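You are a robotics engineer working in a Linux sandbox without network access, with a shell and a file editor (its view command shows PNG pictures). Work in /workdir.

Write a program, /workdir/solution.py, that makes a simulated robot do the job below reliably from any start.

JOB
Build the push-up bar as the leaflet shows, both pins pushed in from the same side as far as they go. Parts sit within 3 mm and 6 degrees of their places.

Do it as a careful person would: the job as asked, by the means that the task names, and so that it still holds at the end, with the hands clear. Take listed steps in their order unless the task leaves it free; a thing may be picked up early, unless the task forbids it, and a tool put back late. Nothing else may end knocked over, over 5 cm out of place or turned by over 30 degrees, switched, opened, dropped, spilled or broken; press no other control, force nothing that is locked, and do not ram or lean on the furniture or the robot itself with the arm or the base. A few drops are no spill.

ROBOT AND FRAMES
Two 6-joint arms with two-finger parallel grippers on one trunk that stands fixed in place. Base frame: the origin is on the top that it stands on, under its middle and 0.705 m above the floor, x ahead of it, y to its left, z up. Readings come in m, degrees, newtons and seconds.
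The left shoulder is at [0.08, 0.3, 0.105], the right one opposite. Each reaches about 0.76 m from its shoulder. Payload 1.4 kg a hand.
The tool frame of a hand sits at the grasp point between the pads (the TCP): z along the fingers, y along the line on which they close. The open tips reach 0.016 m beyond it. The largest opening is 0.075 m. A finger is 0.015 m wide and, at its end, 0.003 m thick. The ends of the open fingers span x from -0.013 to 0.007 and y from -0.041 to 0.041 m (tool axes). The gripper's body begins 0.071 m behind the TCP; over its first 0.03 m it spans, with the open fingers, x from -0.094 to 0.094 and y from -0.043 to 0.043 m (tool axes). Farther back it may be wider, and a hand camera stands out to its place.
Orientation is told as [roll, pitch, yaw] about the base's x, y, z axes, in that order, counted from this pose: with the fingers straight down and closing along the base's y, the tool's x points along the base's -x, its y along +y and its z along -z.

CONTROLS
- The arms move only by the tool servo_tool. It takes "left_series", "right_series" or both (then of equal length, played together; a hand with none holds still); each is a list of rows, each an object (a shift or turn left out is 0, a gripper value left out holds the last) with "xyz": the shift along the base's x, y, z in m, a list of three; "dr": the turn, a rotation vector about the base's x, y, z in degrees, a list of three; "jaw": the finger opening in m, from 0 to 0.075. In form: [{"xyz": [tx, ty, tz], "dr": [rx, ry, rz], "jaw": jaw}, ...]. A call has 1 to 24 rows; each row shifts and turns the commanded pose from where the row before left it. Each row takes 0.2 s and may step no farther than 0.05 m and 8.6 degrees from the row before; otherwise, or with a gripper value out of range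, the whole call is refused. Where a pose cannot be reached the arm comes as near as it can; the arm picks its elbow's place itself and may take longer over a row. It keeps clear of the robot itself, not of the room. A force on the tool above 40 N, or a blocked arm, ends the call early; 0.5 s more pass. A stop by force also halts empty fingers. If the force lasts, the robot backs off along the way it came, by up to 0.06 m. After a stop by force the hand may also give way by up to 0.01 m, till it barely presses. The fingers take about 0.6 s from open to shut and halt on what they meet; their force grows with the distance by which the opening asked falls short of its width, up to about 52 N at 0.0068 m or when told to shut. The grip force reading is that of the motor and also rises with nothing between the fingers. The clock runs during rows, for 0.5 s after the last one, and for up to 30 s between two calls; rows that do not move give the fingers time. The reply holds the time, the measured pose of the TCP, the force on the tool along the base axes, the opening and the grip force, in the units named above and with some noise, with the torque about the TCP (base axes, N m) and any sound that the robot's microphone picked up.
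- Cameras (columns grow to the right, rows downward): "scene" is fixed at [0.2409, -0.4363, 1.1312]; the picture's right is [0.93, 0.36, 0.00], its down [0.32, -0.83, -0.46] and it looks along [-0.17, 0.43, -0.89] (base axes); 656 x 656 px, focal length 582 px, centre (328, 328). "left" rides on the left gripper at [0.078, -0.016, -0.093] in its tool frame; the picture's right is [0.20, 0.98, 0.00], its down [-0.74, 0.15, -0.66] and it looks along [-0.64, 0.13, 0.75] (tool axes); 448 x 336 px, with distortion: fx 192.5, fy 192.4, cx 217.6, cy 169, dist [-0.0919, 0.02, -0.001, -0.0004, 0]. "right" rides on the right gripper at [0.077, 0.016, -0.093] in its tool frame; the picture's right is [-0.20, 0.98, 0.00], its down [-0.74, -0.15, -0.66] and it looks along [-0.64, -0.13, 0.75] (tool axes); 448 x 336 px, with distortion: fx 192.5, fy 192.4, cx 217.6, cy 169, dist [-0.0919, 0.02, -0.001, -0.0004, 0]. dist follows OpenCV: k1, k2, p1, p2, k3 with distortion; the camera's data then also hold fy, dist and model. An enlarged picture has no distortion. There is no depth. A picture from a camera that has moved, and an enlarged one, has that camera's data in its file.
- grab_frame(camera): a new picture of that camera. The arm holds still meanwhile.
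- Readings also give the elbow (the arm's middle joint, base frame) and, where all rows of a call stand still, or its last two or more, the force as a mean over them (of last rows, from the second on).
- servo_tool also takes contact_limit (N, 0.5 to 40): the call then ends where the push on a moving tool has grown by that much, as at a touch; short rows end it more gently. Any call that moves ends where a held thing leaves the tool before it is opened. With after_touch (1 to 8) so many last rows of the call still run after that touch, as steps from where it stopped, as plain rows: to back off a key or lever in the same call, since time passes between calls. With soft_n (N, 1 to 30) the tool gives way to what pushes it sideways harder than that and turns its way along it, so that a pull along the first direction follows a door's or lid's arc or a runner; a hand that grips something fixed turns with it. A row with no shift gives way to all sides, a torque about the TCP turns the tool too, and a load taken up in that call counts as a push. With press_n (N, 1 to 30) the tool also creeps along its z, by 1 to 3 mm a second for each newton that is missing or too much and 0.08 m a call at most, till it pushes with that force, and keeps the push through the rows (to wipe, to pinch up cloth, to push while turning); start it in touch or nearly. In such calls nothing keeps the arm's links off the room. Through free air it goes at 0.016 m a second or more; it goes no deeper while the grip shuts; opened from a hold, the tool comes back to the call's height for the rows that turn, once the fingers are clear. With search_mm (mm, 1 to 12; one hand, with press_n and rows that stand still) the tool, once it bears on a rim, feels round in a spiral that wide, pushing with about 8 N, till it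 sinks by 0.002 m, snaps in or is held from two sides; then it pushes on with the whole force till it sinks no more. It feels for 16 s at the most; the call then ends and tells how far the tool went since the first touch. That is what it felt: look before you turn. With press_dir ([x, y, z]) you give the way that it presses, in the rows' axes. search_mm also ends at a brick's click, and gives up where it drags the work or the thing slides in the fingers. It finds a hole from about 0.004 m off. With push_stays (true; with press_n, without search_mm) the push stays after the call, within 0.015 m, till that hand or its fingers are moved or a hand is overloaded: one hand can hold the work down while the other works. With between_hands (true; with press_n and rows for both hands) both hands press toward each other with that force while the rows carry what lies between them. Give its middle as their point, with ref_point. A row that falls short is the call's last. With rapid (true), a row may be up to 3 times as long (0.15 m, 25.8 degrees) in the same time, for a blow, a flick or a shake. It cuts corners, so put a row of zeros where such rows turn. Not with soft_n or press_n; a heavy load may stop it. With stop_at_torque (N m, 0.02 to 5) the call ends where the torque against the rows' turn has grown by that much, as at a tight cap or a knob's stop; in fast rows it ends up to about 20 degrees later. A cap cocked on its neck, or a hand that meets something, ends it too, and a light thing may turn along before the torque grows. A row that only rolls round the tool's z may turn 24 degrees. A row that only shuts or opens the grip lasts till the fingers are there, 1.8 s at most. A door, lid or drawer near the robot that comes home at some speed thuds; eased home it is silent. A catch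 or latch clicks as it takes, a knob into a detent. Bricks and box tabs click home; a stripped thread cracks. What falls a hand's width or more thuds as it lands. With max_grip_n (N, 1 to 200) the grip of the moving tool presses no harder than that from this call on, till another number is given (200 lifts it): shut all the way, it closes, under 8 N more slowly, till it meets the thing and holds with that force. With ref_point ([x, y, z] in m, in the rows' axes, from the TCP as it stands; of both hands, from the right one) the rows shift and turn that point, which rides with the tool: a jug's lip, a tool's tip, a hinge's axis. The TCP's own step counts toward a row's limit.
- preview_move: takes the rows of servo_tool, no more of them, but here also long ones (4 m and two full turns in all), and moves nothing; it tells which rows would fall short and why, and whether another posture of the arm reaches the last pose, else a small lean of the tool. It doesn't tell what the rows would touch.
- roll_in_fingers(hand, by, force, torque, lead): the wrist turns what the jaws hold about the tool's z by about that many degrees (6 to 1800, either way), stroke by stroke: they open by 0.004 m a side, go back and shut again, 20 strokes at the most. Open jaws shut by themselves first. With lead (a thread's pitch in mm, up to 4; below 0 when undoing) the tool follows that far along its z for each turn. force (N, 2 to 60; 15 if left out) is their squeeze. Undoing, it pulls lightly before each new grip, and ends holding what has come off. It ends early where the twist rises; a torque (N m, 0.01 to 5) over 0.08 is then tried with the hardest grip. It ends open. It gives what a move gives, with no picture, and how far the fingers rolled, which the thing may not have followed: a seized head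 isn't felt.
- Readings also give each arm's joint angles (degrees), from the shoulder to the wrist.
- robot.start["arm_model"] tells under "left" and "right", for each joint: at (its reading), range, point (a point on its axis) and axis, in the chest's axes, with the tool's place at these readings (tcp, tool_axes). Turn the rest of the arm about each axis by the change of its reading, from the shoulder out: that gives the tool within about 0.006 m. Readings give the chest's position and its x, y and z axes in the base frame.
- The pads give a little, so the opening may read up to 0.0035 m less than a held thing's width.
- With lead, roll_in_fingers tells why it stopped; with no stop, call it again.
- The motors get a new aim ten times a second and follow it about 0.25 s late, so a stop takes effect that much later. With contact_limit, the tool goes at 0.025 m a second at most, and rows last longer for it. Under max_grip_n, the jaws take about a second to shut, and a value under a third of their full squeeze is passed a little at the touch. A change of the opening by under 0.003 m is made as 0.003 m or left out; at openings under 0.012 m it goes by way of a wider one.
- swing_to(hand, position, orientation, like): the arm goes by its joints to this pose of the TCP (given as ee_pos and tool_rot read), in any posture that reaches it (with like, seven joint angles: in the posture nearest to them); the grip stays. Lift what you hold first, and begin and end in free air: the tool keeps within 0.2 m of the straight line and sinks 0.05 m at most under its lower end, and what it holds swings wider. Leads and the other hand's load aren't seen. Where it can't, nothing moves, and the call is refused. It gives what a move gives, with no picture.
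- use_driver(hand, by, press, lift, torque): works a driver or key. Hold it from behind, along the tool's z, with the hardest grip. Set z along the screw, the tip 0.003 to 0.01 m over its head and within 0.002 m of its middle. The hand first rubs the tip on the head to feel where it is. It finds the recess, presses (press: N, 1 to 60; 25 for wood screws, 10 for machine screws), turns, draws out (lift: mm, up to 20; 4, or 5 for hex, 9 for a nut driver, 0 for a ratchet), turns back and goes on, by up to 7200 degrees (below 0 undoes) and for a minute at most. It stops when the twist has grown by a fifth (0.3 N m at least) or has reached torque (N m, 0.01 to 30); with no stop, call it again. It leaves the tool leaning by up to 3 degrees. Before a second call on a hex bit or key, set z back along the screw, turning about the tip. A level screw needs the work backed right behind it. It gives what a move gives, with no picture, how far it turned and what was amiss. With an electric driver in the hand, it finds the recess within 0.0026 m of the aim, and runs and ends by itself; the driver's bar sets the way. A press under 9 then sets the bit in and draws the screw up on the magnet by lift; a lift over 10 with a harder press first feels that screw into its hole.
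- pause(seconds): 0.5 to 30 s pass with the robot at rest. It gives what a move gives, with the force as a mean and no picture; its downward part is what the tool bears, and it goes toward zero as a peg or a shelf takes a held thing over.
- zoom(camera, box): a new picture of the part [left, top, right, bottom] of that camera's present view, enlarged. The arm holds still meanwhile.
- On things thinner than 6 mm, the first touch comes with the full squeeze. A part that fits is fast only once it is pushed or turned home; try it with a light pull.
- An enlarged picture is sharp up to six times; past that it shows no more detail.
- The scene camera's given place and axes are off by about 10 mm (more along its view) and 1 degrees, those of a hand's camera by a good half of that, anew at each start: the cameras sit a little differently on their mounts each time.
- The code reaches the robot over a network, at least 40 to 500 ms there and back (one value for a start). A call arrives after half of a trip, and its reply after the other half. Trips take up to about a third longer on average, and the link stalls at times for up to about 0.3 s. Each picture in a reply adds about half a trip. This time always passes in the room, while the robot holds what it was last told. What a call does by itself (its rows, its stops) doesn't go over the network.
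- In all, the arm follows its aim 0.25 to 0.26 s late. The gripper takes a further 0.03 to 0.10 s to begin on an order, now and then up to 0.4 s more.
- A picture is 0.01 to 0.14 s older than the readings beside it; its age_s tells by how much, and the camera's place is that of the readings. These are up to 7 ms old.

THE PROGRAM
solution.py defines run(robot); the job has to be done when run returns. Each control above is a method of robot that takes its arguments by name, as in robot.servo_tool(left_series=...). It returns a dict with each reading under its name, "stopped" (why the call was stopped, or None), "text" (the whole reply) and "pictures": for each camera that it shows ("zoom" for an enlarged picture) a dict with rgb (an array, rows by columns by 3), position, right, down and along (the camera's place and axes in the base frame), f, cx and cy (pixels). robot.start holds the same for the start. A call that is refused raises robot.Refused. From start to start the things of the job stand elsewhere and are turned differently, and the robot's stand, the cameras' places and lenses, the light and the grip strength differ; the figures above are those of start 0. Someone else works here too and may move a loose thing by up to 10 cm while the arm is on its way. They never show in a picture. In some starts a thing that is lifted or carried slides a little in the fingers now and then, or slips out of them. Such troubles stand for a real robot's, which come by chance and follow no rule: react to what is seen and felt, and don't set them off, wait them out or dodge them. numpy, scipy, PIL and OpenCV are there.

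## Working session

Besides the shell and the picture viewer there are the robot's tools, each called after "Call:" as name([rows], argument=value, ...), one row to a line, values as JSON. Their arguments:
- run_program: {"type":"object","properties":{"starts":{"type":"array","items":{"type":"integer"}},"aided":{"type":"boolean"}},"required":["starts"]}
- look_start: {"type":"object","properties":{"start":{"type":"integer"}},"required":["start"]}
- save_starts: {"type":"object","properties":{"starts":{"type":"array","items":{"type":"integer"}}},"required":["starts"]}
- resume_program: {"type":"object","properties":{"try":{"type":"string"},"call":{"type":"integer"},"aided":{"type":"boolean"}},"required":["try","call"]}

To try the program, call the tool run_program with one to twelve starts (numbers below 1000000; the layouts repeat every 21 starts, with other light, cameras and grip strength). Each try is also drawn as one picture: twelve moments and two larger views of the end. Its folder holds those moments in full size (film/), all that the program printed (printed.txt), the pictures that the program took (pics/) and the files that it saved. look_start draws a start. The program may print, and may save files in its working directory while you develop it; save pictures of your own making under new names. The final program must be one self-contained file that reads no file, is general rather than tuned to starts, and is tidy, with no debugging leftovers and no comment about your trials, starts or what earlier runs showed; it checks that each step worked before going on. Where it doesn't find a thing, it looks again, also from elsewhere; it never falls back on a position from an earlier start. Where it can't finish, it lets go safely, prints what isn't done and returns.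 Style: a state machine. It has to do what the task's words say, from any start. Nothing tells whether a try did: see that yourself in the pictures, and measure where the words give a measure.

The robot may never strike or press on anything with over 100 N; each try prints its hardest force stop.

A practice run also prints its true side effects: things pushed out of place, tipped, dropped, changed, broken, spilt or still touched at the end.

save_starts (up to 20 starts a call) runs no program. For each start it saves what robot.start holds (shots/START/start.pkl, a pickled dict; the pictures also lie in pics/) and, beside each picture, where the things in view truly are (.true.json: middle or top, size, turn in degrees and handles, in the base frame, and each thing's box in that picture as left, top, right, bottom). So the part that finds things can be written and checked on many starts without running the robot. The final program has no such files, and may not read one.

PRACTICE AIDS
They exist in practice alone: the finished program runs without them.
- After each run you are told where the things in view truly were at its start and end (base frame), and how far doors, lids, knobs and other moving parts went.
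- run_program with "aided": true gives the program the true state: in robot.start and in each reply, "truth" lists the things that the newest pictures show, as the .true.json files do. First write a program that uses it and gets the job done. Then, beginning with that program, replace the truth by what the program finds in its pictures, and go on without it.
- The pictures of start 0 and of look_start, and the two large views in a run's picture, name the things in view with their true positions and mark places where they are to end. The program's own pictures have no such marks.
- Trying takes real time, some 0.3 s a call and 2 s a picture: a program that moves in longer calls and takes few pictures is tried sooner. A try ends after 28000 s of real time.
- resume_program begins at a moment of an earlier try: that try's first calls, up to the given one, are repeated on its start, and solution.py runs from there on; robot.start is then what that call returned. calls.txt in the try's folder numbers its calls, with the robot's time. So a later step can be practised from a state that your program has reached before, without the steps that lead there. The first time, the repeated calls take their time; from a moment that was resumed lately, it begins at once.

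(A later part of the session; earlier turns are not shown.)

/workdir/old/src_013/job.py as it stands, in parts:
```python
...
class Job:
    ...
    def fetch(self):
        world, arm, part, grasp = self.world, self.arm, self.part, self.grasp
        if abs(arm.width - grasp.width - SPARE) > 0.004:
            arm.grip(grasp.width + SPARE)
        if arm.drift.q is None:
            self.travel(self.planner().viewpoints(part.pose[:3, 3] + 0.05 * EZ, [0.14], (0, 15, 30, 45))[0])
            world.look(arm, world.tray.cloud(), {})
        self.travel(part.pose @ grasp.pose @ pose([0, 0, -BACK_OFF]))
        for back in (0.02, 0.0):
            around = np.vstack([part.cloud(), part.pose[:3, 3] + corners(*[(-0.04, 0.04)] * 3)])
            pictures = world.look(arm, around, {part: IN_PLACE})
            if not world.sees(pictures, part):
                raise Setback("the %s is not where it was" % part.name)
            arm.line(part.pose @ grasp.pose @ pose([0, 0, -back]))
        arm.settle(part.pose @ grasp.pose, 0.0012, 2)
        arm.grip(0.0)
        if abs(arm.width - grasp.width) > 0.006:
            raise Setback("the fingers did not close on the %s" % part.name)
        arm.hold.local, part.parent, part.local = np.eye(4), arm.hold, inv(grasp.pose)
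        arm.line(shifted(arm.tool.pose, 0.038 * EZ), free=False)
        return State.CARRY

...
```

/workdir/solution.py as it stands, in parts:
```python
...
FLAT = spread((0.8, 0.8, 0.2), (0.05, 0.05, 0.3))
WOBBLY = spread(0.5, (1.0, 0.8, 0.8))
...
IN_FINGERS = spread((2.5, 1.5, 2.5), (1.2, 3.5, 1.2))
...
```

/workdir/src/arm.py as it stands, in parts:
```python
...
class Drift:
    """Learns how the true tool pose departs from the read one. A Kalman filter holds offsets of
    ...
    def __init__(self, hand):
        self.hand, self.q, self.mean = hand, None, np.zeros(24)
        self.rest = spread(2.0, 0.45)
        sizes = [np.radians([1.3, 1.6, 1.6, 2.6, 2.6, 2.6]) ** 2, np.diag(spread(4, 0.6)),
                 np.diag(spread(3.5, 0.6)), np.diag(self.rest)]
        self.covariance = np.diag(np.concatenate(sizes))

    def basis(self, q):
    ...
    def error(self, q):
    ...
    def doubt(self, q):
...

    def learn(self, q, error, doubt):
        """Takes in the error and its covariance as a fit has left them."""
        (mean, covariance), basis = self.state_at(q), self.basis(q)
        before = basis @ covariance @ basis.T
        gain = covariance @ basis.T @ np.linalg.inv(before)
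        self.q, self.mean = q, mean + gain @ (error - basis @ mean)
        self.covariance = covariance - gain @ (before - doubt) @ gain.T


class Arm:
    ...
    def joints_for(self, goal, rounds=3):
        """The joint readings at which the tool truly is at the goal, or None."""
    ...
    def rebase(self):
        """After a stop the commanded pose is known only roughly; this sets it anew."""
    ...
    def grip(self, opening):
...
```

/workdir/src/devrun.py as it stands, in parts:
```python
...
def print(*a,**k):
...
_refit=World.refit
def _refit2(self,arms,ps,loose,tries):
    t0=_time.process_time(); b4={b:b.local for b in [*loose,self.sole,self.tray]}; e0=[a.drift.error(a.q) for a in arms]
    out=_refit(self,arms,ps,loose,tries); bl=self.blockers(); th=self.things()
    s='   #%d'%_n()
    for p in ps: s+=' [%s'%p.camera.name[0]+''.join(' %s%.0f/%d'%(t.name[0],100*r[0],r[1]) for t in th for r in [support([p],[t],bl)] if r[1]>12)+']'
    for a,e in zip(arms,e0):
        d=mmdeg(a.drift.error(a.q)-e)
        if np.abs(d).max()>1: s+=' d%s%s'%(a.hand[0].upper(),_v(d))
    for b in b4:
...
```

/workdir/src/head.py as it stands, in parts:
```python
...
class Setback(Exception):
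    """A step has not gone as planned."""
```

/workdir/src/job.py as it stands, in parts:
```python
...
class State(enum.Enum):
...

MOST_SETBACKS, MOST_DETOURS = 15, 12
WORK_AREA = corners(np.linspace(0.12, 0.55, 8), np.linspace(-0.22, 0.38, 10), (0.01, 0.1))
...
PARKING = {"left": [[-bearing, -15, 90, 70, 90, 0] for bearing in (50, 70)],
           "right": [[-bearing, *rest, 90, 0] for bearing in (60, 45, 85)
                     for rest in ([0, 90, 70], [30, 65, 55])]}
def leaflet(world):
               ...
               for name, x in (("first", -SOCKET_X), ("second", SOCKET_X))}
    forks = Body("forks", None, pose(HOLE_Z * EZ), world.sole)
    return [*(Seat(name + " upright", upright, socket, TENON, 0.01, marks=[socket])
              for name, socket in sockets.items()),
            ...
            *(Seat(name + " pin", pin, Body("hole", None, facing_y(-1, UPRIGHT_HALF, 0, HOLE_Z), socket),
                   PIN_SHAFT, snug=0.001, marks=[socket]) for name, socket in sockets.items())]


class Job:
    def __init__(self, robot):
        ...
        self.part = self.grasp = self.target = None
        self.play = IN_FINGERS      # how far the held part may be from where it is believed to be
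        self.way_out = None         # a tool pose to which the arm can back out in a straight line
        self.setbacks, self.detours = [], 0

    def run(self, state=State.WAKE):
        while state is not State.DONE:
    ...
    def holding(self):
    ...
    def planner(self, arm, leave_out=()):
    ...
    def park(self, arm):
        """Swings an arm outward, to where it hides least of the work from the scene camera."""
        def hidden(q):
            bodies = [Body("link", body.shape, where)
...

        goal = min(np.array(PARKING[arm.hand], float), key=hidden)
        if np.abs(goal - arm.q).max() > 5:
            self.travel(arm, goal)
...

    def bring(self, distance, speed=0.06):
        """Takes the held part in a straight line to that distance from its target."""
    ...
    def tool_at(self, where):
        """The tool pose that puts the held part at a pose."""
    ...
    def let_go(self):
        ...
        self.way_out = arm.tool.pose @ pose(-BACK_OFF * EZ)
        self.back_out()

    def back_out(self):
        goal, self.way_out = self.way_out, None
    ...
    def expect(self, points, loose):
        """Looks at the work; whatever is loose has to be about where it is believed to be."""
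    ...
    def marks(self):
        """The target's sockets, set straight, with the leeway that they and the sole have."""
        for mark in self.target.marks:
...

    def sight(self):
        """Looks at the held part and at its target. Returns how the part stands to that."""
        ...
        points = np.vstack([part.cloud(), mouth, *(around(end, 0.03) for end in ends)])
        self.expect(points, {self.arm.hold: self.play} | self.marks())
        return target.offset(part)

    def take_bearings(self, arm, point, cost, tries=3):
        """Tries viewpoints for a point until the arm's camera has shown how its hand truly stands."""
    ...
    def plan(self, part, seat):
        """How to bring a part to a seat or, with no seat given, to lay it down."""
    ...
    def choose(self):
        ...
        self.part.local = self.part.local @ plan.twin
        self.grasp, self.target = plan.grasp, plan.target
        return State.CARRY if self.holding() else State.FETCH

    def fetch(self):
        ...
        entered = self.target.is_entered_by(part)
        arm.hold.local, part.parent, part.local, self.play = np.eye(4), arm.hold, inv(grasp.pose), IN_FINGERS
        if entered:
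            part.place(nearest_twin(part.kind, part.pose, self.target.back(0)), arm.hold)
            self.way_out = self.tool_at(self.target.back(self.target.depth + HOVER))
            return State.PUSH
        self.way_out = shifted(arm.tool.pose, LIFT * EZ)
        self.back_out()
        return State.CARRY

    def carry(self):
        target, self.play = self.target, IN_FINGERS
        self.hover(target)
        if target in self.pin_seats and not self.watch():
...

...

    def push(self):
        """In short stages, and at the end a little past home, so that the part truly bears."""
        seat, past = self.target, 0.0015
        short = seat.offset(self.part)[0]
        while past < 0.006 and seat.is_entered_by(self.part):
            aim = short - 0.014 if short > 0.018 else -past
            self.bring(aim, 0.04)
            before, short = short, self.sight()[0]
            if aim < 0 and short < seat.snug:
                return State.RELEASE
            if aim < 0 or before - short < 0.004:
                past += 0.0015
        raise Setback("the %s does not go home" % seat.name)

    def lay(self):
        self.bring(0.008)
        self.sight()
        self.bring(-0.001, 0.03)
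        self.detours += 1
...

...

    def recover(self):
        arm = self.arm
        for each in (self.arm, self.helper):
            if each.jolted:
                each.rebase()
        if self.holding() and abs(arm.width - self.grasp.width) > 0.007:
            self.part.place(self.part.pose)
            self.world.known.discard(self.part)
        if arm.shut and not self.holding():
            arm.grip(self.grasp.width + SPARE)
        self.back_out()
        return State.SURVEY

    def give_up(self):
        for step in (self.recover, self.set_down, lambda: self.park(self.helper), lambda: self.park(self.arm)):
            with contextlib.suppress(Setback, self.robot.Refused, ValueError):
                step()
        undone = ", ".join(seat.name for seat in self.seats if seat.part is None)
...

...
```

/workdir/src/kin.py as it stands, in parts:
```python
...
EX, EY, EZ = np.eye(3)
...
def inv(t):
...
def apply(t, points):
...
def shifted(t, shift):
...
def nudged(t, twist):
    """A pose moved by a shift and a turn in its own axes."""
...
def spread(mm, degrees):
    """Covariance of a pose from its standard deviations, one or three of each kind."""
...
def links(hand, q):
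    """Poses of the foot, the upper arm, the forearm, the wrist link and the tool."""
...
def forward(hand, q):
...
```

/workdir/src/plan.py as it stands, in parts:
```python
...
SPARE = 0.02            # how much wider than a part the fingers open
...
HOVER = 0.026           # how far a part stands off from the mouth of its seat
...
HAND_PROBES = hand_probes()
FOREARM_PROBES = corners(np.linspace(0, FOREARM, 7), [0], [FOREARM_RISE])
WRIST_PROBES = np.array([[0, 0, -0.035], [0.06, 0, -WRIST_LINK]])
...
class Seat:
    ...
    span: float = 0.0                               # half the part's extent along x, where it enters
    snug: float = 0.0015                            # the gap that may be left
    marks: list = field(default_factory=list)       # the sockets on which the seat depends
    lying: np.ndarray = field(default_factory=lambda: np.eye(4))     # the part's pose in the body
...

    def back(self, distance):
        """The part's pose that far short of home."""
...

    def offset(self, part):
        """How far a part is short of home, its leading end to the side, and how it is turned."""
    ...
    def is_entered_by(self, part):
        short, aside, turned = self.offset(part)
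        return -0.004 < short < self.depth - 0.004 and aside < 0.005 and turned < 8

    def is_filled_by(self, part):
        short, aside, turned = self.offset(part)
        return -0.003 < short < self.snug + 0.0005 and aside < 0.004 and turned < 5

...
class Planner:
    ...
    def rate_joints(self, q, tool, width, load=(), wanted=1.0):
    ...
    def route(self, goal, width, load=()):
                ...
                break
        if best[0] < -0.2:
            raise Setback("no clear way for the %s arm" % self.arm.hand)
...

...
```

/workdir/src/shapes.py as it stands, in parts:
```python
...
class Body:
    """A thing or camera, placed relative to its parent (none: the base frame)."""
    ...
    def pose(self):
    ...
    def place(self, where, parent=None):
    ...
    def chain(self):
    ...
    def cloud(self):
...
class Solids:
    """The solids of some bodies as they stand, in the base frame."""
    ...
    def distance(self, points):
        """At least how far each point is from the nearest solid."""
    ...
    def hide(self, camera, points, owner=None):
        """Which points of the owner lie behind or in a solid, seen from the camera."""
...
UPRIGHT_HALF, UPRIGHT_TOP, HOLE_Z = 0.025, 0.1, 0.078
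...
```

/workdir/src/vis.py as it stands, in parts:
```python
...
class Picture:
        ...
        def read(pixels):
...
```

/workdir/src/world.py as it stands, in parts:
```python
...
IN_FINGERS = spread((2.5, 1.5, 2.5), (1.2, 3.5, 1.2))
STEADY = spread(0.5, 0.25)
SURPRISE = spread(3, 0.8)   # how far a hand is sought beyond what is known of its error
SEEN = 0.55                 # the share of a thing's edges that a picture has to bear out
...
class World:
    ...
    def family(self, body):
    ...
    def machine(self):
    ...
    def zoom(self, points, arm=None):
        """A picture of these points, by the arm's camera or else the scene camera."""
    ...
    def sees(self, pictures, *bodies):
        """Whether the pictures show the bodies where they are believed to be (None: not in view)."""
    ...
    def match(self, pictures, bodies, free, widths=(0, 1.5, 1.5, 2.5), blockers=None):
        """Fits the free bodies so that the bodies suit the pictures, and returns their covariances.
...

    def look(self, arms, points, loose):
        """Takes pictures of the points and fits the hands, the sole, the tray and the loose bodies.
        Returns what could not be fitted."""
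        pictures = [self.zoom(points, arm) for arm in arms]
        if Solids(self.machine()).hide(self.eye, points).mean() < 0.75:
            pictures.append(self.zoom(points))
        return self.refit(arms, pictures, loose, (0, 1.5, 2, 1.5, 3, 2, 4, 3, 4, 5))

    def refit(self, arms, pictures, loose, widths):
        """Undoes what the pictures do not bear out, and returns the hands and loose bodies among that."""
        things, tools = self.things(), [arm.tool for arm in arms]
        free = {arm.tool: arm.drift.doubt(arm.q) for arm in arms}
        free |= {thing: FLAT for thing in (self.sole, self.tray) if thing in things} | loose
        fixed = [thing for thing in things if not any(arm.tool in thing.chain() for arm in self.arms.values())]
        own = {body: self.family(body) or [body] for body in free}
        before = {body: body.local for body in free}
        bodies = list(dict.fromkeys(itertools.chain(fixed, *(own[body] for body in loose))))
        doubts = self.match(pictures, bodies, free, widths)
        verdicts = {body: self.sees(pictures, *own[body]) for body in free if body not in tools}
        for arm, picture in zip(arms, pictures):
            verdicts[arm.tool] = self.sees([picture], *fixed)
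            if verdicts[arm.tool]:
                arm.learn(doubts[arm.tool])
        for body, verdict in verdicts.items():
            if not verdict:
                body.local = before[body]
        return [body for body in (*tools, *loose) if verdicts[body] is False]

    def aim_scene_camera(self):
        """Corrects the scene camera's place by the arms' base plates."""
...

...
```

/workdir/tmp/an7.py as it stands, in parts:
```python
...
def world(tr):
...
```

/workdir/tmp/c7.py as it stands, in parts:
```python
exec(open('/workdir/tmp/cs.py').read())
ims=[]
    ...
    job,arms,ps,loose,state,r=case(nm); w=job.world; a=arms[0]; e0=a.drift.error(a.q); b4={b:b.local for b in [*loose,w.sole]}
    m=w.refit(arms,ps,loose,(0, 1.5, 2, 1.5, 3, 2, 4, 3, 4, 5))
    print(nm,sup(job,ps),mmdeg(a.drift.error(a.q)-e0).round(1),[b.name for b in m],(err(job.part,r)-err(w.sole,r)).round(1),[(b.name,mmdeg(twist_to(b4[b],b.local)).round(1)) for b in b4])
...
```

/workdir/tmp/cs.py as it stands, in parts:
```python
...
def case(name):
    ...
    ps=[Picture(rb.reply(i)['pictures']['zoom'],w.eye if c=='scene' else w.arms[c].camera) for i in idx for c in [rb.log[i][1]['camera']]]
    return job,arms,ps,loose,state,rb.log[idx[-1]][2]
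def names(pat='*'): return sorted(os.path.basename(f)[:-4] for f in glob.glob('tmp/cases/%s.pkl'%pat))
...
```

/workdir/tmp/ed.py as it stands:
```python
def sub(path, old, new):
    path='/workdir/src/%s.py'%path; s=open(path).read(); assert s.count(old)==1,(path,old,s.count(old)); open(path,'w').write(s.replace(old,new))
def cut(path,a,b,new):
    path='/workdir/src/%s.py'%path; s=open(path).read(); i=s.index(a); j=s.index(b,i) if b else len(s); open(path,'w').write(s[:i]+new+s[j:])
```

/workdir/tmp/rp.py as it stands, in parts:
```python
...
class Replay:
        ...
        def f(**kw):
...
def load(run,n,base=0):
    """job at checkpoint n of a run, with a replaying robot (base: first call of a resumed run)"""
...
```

```bash
cd /workdir; cat > tmp/r2.py <<'E'
exec(open('/workdir/tmp/rs.py').read())
job,state,rb=load('runs/016_start5',70); a=job.arm; w=job.world
pl=job.planner(a); load_=apply(inv(a.tool.pose),job.part.cloud())
print(state,a.q,pl.rate_joints(a.q,a.tool.pose,a.width,load_))
def parts(q,tool,width,load,wanted=1):
    foot, upper, fore, wrist, _ = links(a.hand, q); probes=HAND_PROBES
    hand = apply(tool, probes[:, :3] + np.outer(probes[:, 5], EY) * width / 2)
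    s=''
    for nm,pts,r in (('hand',hand,probes[:,3]),('fore',apply(fore,FOREARM_PROBES),.04),('wrist',apply(wrist,WRIST_PROBES),.04),('load',apply(tool,load),0)):
        d=pl.room.distance(pts)-r; k=d.argmin(); H=pl.room.stack[:,:3]@pts[k]+pl.room.stack[:,3]; o=np.maximum.reduceat(H,pl.room.firsts).argmin()
        s+=' %s %.0f(%s)'%(nm,d.min()*1e3,pl.room.owners[o].name)
    return s
goal=np.array(PARKING['left'][0],float); start=a.q; shares=np.linspace(0,1,17)[1:]
for lift,lead in ((16,0),(38,0),(38,.12)):
    eased = np.clip((shares - lead) / (1 - 2 * lead), 0, 1); arch = np.minimum(1, np.minimum(shares, 1 - shares) / 0.25)
    path = start + np.outer(eased, goal - start) + np.outer(arch, [0, -lift, -0.2 * lift, 0, 0, 0]); print(lift,lead)
    for q in [start,*path[:6]]: T=nudged(forward(a.hand,q),a.drift.error(q)); print('  ',T[:3,3].round(2),parts(q,T,a.width,load_))
E
python tmp/r2.py; cat tmp/p1.py
```

```text
State.SURVEY [ 82.69  19.91  77.01  65.01  63.79 -59.12] 1.0
16 0
   [ 0.08 -0.1   0.14]  hand 47(leaflet) fore 37(stand) wrist 50(link) load 21(sole)
   [ 0.13 -0.09  0.17]  hand 78(stand) fore 75(stand) wrist 92(stand) load 59(sole)
   [ 0.19 -0.06  0.21]  hand 103(stand) fore 90(leaflet) wrist 117(stand) load 97(sole)
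   [ 0.23 -0.02  0.25]  hand 133(stand) fore 88(leaflet) wrist 156(stand) load 133(sole)
   [0.27 0.02 0.28]  hand 126(other things) fore 85(leaflet) wrist 176(stand) load 152(grip bar)
   [0.3  0.06 0.29]  hand 101(other things) fore 84(leaflet) wrist 182(stand) load 158(grip bar)
   [0.32 0.11 0.29]  hand 97(other things) fore 83(leaflet) wrist 191(stand) load 159(pin)
38 0
   [ 0.08 -0.1   0.14]  hand 47(leaflet) fore 37(stand) wrist 50(link) load 21(sole)
   [ 0.13 -0.08  0.22]  hand 61(stand) fore 74(stand) wrist 74(stand) load 95(stand)
   [ 0.18 -0.04  0.29]  hand 71(stand) fore 85(leaflet) wrist 116(stand) load 129(stand)
   [0.2  0.02 0.36]  hand 89(stand) fore 98(leaflet) wrist 114(stand) load 150(stand)
   [0.21 0.09 0.42]  hand 109(stand) fore 123(leaflet) wrist 145(stand) load 176(stand)
   [0.23 0.13 0.42]  hand 137(stand) fore 122(leaflet) wrist 166(stand) load 174(other things)
   [0.24 0.16 0.42]  hand 164(stand) fore 117(leaflet) wrist 184(stand) load 159(other things)
38 0.12
   [ 0.08 -0.1   0.14]  hand 47(leaflet) fore 37(stand) wrist 50(link) load 21(sole)
   [ 0.08 -0.1   0.21]  hand 33(stand) fore 33(stand) wrist 42(stand) load 71(stand)
   [ 0.08 -0.08  0.28]  hand 7(stand) fore 50(stand) wrist 44(stand) load 53(stand)
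   [ 0.14 -0.02  0.35]  hand 25(stand) fore 96(leaflet) wrist 95(stand) load 84(stand)
   [0.17 0.06 0.42]  hand 71(stand) fore 119(leaflet) wrist 114(stand) load 133(stand)
   [0.21 0.1  0.42]  hand 111(stand) fore 123(leaflet) wrist 146(stand) load 178(stand)
   [0.23 0.14 0.42]  hand 147(stand) fore 120(leaflet) wrist 173(stand) load 169(other things)
exec(open('/workdir/tmp/lib.py').read())
def setup(i,shift=(0,0),dyaw=0):
    class R:
        start=pickle.load(open(f'shots/{i}/start.pkl','rb'))
        class Refused(Exception): pass
    tr={o['name']:o for o in json.load(open(f'shots/{i}/pics/000_scene.true.json'))['things']}
    j=Job(R); w=j.world
    w.sole.local=pose(np.r_[np.add(tr['bar sole']['centre'][:2],shift),.024],turn(EZ,tr['bar sole']['yaw']+dyaw)); w.tray.local=pose(tr['bar tray']['centre'][:2]+[0],turn(EZ,tr['bar tray']['yaw']))
    w.known|={w.sole,w.tray}
    for a in w.arms.values():
        a.swing=lambda path,a=a:a.stands_at(forward(a.hand,np.array(path[-1])))
        a.stands_at(forward(a.hand,np.array(PARKING[a.hand][0],float)))
    j.map_table()
    return j
def lean(g): return round(math.degrees(math.atan2(-g.pose[2,0],-g.pose[2,2])))
def simulate(j,stop=None):
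    out=''
    for _ in range(12):
        try:
            if j.choose() is State.INSPECT: break
            a,p=j.arm,j.part
            pl=[x for x in j.planners(p) if x.arm is a][0]; r0=pl.pick(p.kind,p.pose,j.grasp)[0]; r,tw=pl.put(j.target,j.grasp)
            out+=' |%s%s%s %d %.1f %.1f'%('R:' if a.hand=='right' else '',p.name[:3],'' if j.target in j.seats else '*',lean(j.grasp),r0,r)
            a.width=j.grasp.width+SPARE
            j.travel(a,p.pose@j.grasp.pose@pose(-BACK_OFF*EZ)); a.stands_at(p.pose@j.grasp.pose); p.place(p.pose,a.hold); a.width=j.grasp.width
            a.stands_at(shifted(a.tool.pose,LIFT*EZ)); j.hover(j.target)
            if j.target in j.pin_seats:
                j.world.look=lambda arms,*a:setattr(arms[0].drift,'q',arms[0].q)
                t=j.target
                if not j.watch():
                    j.sight=lambda:0; j.play=None; j.show_pin(); out+=' B' if j.play is STEADY else ' NOSHOW'
                if len(j.lookers)<2: pass
                else:
                    c=apply(inv(j.target.body.pose),j.helper.camera.pose[:3,3]); d=np.linalg.norm(c); out+=' W(d%.2f ax%.1f el%d)'%(d,c[2]/d,math.degrees(math.asin((j.helper.camera.pose[2,3]-.102)/d)))
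                if j.target is not t: j.park(j.helper); j.hover(t)
                if j.target.body.local[1,3]>0: out+=' +side'
            a.stands_at(j.tool_at(j.target.back(0))@pose(-BACK_OFF*EZ)); j.target.take(p); a.width=j.grasp.width+SPARE
            if j.target in j.seats: j.target.part=p
            j.park(j.helper)
            if stop and stop(j): break
        except Setback as e: out+=' FAIL %s'%e; break
    return out
if __name__=='__main__':
  for i in map(int,sys.argv[1:]):
    j=setup(i); t0=time.time()
    print('%2d'%i+simulate(j),'%.0fs'%(time.time()-t0),flush=True)
```

```bash
cd /workdir; cat > tmp/e.py <<'E'
exec(open('/workdir/tmp/ed.py').read())
# drift
sub('arm','''        self.covariance = np.diag(np.concatenate(sizes))
''','''        self.covariance = self.at_first = np.diag(np.concatenate(sizes))
''')
sub('arm','''    def learn(self, q, error, doubt):''','''    def unsettle(self):
        """Trusts what has been learnt less."""
        self.covariance = 0.8 * self.covariance + 0.2 * self.at_first

    def learn(self, q, error, doubt):''')
# world
sub('world','STEADY = spread(0.5, 0.25)\n','SLID = spread((6, 1.5, 6), (1.5, 12, 1.5))\nSTEADY = spread(0.5, 0.25)\n')
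cut('world','    def look(','    def aim_scene_camera','''    def look(self, arms, points, loose):
        """Takes pictures of the points and fits the hands, the sole, the tray and the loose bodies.
        Returns the hands and loose bodies that the pictures do not bear out."""
        pictures = [self.zoom(points, arm) for arm in arms]
        if Solids(self.machine()).hide(self.eye, points).mean() < 0.75:
            pictures.append(self.zoom(points))
        return self.refit(arms, pictures, loose)

    def refit(self, arms, pictures, loose):
        things, tools = self.things(), [arm.tool for arm in arms]
        free = {arm.tool: arm.drift.doubt(arm.q) for arm in arms}
        free |= {thing: FLAT for thing in (self.sole, self.tray) if thing in things} | loose
        fixed = [thing for thing in things if not any(arm.tool in thing.chain() for arm in self.arms.values())]
        own = {body: self.family(body) or [body] for body in free}
        before = {body: body.local for body in free}
        bodies = list(dict.fromkeys(itertools.chain(fixed, *(own[body] for body in loose))))
        doubts = self.match(pictures, bodies, free, (0, 1.5, 2, 1.5, 3, 2, 4, 3, 5, 4))
        verdicts = {body: self.sees(pictures, *own[body]) for body in free if body not in tools}
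        verdicts |= {tool: self.sees([picture], *fixed) for tool, picture in zip(tools, pictures)}
        missing = [body for body in (*tools, *loose) if verdicts[body] is False]
        for body in free:
            if not verdicts[body] or any(other in loose for other in missing):
                body.local = before[body]
            elif body in tools:
                arms[tools.index(body)].learn(doubts[body])
        return missing

''')
# plan
sub('plan','snug: float = 0.0015 ','snug: float = 0.0025 ')
sub('plan','aside < 0.005 and turned < 8','aside < 0.008 and turned < 8')
sub('plan','short < self.snug + 0.0005 and','short < self.snug + 0.001 and')
sub('plan','''        if best[0] < -0.2:''','''        if best[0] < min(0, self.rate_joints(start, self.arm.tool.pose, width, load)) - 0.2:''')
sub('plan','# the sockets on which the seat depends','# the places of parts on which the seat depends')
# job
sub('job','MOST_SETBACKS, MOST_DETOURS = 15, 12','MOST_SETBACKS, MOST_DETOURS = 20, 12')
sub('job','''    forks = Body("forks", None, pose(HOLE_Z * EZ), world.sole)
''','''    forks = Body("forks", parent=Body("middle", None, pose(HOLE_Z * EZ), world.sole))
''')
sub('job','snug=0.001, marks=[socket])','snug=0.001, marks=[socket, forks])')
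sub('job','''        self.way_out = None         # a tool pose to which the arm can back out in a straight line
''','''        self.way_out = None         # a tool pose to which the arm can back out in a straight line
        self.lifted = None          # the joint angles at which the held part was lifted
        self.retried = False        # whether its target has had a second try since it was chosen
''')
sub('job','''        """Swings an arm outward, to where it hides least of the work from the scene camera."""''','''        """Swings an arm outward, to where it hides least of the work from the scene camera.
        An arm that holds a part goes back over the place where that lay."""''')
sub('job','''        goal = min(np.array(PARKING[arm.hand], float), key=hidden)
''','''        laden = arm is self.arm and self.holding()
        goal = self.lifted if laden else min(np.array(PARKING[arm.hand], float), key=hidden)
''')
sub('job','''        """The target's sockets, set straight, with the leeway that they and the sole have."""''','''        """The target's marks, set straight, with the leeway that they and the sole have."""''')
sub('job','''        self.expect(points, {self.arm.hold: self.play} | self.marks())
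''','''        self.expect(points, {self.arm.hold: self.play} | self.marks())
        if self.play is SLID:
            self.play = IN_FINGERS
''')
sub('job','''        self.grasp, self.target = plan.grasp, plan.target
''','''        self.grasp, self.target, self.retried = plan.grasp, plan.target, False
''')
sub('job','''        arm.hold.local, part.parent, part.local, self.play = np.eye(4), arm.hold, inv(grasp.pose), IN_FINGERS
''','''        arm.hold.local, part.parent, part.local = np.eye(4), arm.hold, inv(grasp.pose)
        self.play, self.lifted = IN_FINGERS, arm.q
''')
sub('job','''            self.way_out = self.tool_at(self.target.back(self.target.depth + HOVER))
            return State.PUSH
''','''            self.way_out = self.tool_at(self.target.back(self.target.depth + HOVER))
            self.lifted = arm.joints_for(self.way_out)
            return State.PUSH
''')
sub('job','self.play, self.lifted = IN_FINGERS, arm.q','self.play = IN_FINGERS')
sub('job','''        self.back_out()
        return State.CARRY
''','''        self.lifted = arm.joints_for(shifted(self.way_out, 0.02 * EZ))
        self.back_out()
        return State.CARRY
''')
sub('job','''        target, self.play = self.target, IN_FINGERS
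''','''        target = self.target
''')
cut('job','    def push(self):','    def lay(','''    def push(self):
        """In short stages, and at the end a little past home, so that the part truly bears.
        A part that sticks near home is let go, to settle or be gripped anew."""
        seat, past = self.target, 0.002
        short = seat.offset(self.part)[0]
        while past < 0.007 and seat.is_entered_by(self.part):
            aim = short - 0.014 if short > 0.018 else -past
            self.bring(aim, 0.04)
            before, short = short, self.sight()[0]
            if aim < 0 and short < seat.snug:
                return State.RELEASE
            if aim < 0 or before - short < 0.004:
                past += 0.0015
        if seat.is_entered_by(self.part) and short < seat.depth / 3:
            return State.RELEASE
        raise Setback("the %s does not go home" % seat.name)

''')
cut('job','    def recover(self):','    def give_up','''    def recover(self):
        """A part that is still held gets a second try before everything is looked over again."""
        arm, self.play = self.arm, SLID
        for each in (self.arm, self.helper):
            each.drift.unsettle()
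            if each.jolted:
                each.rebase()
        if self.holding() and abs(arm.width - self.grasp.width) > 0.007:
            self.part.place(self.part.pose)
            self.world.known.discard(self.part)
        if arm.shut and not self.holding():
            arm.grip(self.grasp.width + SPARE)
        self.back_out()
        again, self.retried = self.holding() and not self.retried, True
        return State.CARRY if again else State.SURVEY

''')
sub('devrun','def _refit2(self,arms,ps,loose,tries):','def _refit2(self,arms,ps,loose):')
sub('devrun','out=_refit(self,arms,ps,loose,tries)','out=_refit(self,arms,ps,loose)')
E
python tmp/e.py; sed -i 's/,(0, 1.5, 2, 1.5, 3, 2, 4, 3, 4, 5))/)/' tmp/c[3467].py; python - <<'E'
s=open('/workdir/tmp/cs.py').read()
s=s.replace("    return job,arms,ps,loose,state,rb","""    forks=job.seats[2].body
    if forks.parent is w.sole:
        forks.parent=Body('middle',None,forks.local,w.sole); forks.local=np.eye(4)
        if job.target in job.pin_seats and job.seats[0].body in loose or job.target in job.pin_seats and job.seats[1].body in loose: loose[forks]=WOBBLY
    for b in loose:
        if b is w.sole: loose[b]=FLAT
    for a in w.arms.values(): a.drift.at_first=Drift(a.hand).at_first
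    return job,arms,ps,loose,state,rb""")
open('/workdir/tmp/cs.py','w').write(s)
E
python tmp/c7.py 016_start0_130 016_start0_225 016_start0_229 016_start0_233 | grep -v truth | sed -E 's/array//g; s/ +/ /g'
```

```text
016_start0_130 [l s99/37 u91/11 u56/202 g76/141] [s s88/303 t95/122 u88/139 u87/68 g62/141] [ 1. -1.6 8.1 1. -1.8 -0.3] [] [-1.2 -1.1 -7.3] [('hold', ([ 0. , -0.8, -0.3, 0.1, -2.3, 0.3])), ('socket', ([-0.4, 0.7, 0. , -0.8, -2. , -0.3])), ('socket', ([-0.1, 0. , 0.3, -0.2, 0. , -0.3])), ('sole', ([ 0. , -0.1, 0. , -0. , -0. , -0.1]))]
016_start0_225 [l s100/51 u79/100 g95/53 p95/86] [s s88/189 u89/238 g90/162 p56/71] [-0.6 0.4 0.7 -0.2 -0.1 0.1] [] [-0.3 0.3 1.2] [('hold', ([ 0. , 0.1, -0. , -0. , 1.3, -0.4])), ('socket', ([-0.5, 0.2, 1.4, -3.3, 0. , -0.2])), ('sole', ([ 0.1, 0.1, 0. , -0. , 0. , 0. ])), ('forks', ([-0.1, 2.5, 0.7, 0.5, 0.5, -1.1]))]
016_start0_229 [l s100/48 u82/116 g96/65 p93/81] [s s82/193 u87/241 g96/163 p60/66] [ 0.1 -0. 0.8 -0. -0.1 -0. ] [] [-0.6 0.4 0.7] [('hold', ([ 0.2, -0.1, -0.3, 0. , 1.3, -0.3])), ('socket', ([-0.4, 0.2, 0.3, 0.1, 0.1, -0.3])), ('sole', ([ 0. , -0.1, 0. , 0. , -0. , 0. ])), ('forks', ([-0.3, -0.4, 0.2, -1.2, -0.2, 0.1]))]
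016_start0_233 [l s100/52 u74/83 g100/47 p96/89] [s s86/210 u87/249 g96/160 p64/70] [ 0.1 -0.1 -0. 0. 0.2 -0. ] [] [-0.4 0.3 0.8] [('hold', ([ 0. , -0. , -0.1, -0. , -0.6, 0.1])), ('socket', ([-0.3, 0.1, 0.1, -0.1, 0.1, -0.4])), ('sole', ([-0.1, 0.1, 0. , 0. , -0. , -0. ])), ('forks', ([-0.1, -0.2, -0.1, -0.9, -0.3, 0.1]))]
```

```bash
cd /workdir && ls && wc -l src/*.py && cat mk.sh && ls tmp runs
```

```text
mk.sh
old
pics
runs
shots
solution.py
src
start0
tmp
   187 src/arm.py
    38 src/dev.py
    95 src/devrun.py
    34 src/e4.py
    29 src/e5.py
    65 src/find.py
    23 src/head.py
   489 src/job.py
   133 src/kin.py
    83 src/kinds.py
   218 src/plan.py
   291 src/shapes.py
   239 src/vis.py
   206 src/world.py
     8 src/x1.py
    12 src/x2.py
  2150 total
#!/bin/bash
# mk.sh [checkpoint] [extra.py]
cd /workdir/src; (cat head.py kin.py shapes.py kinds.py vis.py find.py arm.py world.py plan.py job.py dev.py devrun.py; echo "RESUME='${1:+/workdir/$1}'"; [ -n "$2" ] && cat $2) > ../solution.py; cd ..; python -c "import solution"
runs:
002_start1
003_start0
003_start10
004_start0
004_start10
005_start0
006_start10
007_start14
007_start2
007_start3
008_start0
008_start3
009_start0
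010_start3
011_start1
012_start1
013_start1
014_start1
015_start0
015_start1
016_start0
016_start2
016_start3
016_start5

tmp:
D.pkl
a.png
an.py
an7.pkl
an7.py
an7b.py
an8.py
an9.py
anch.py
b.png
c1.py
c10.py
c2.py
c3.py
c4.py
c5.py
c6.py
c7.py
c8.py
c9.py
cal0.py
cal1.py
cal2.py
cam10.pkl
cams.pkl
cases
col.py
cs.py
d1.py
d2.py
d3.py
drift_015_start1.pkl
drift_016_start0.pkl
drift_016_start2.pkl
drift_016_start3.pkl
drift_016_start5.pkl
e.py
ed.py
ex.py
f1.py
fing0.py
fing1.py
g.jpg
grid.py
h.jpg
hand0.py
kin0.py
lay.py
lib.py
m0.png
m1.png
m1.py
m14.png
m2.png
m3.png
m4.png
mkcases.py
mont.py
o1
o2
p1.py
p2.py
p3.py
p4.py
plot.py
r1.py
r2.py
reach.py
rp.py
rs.py
s1.py
sum.py
t1.py
t2.py
```

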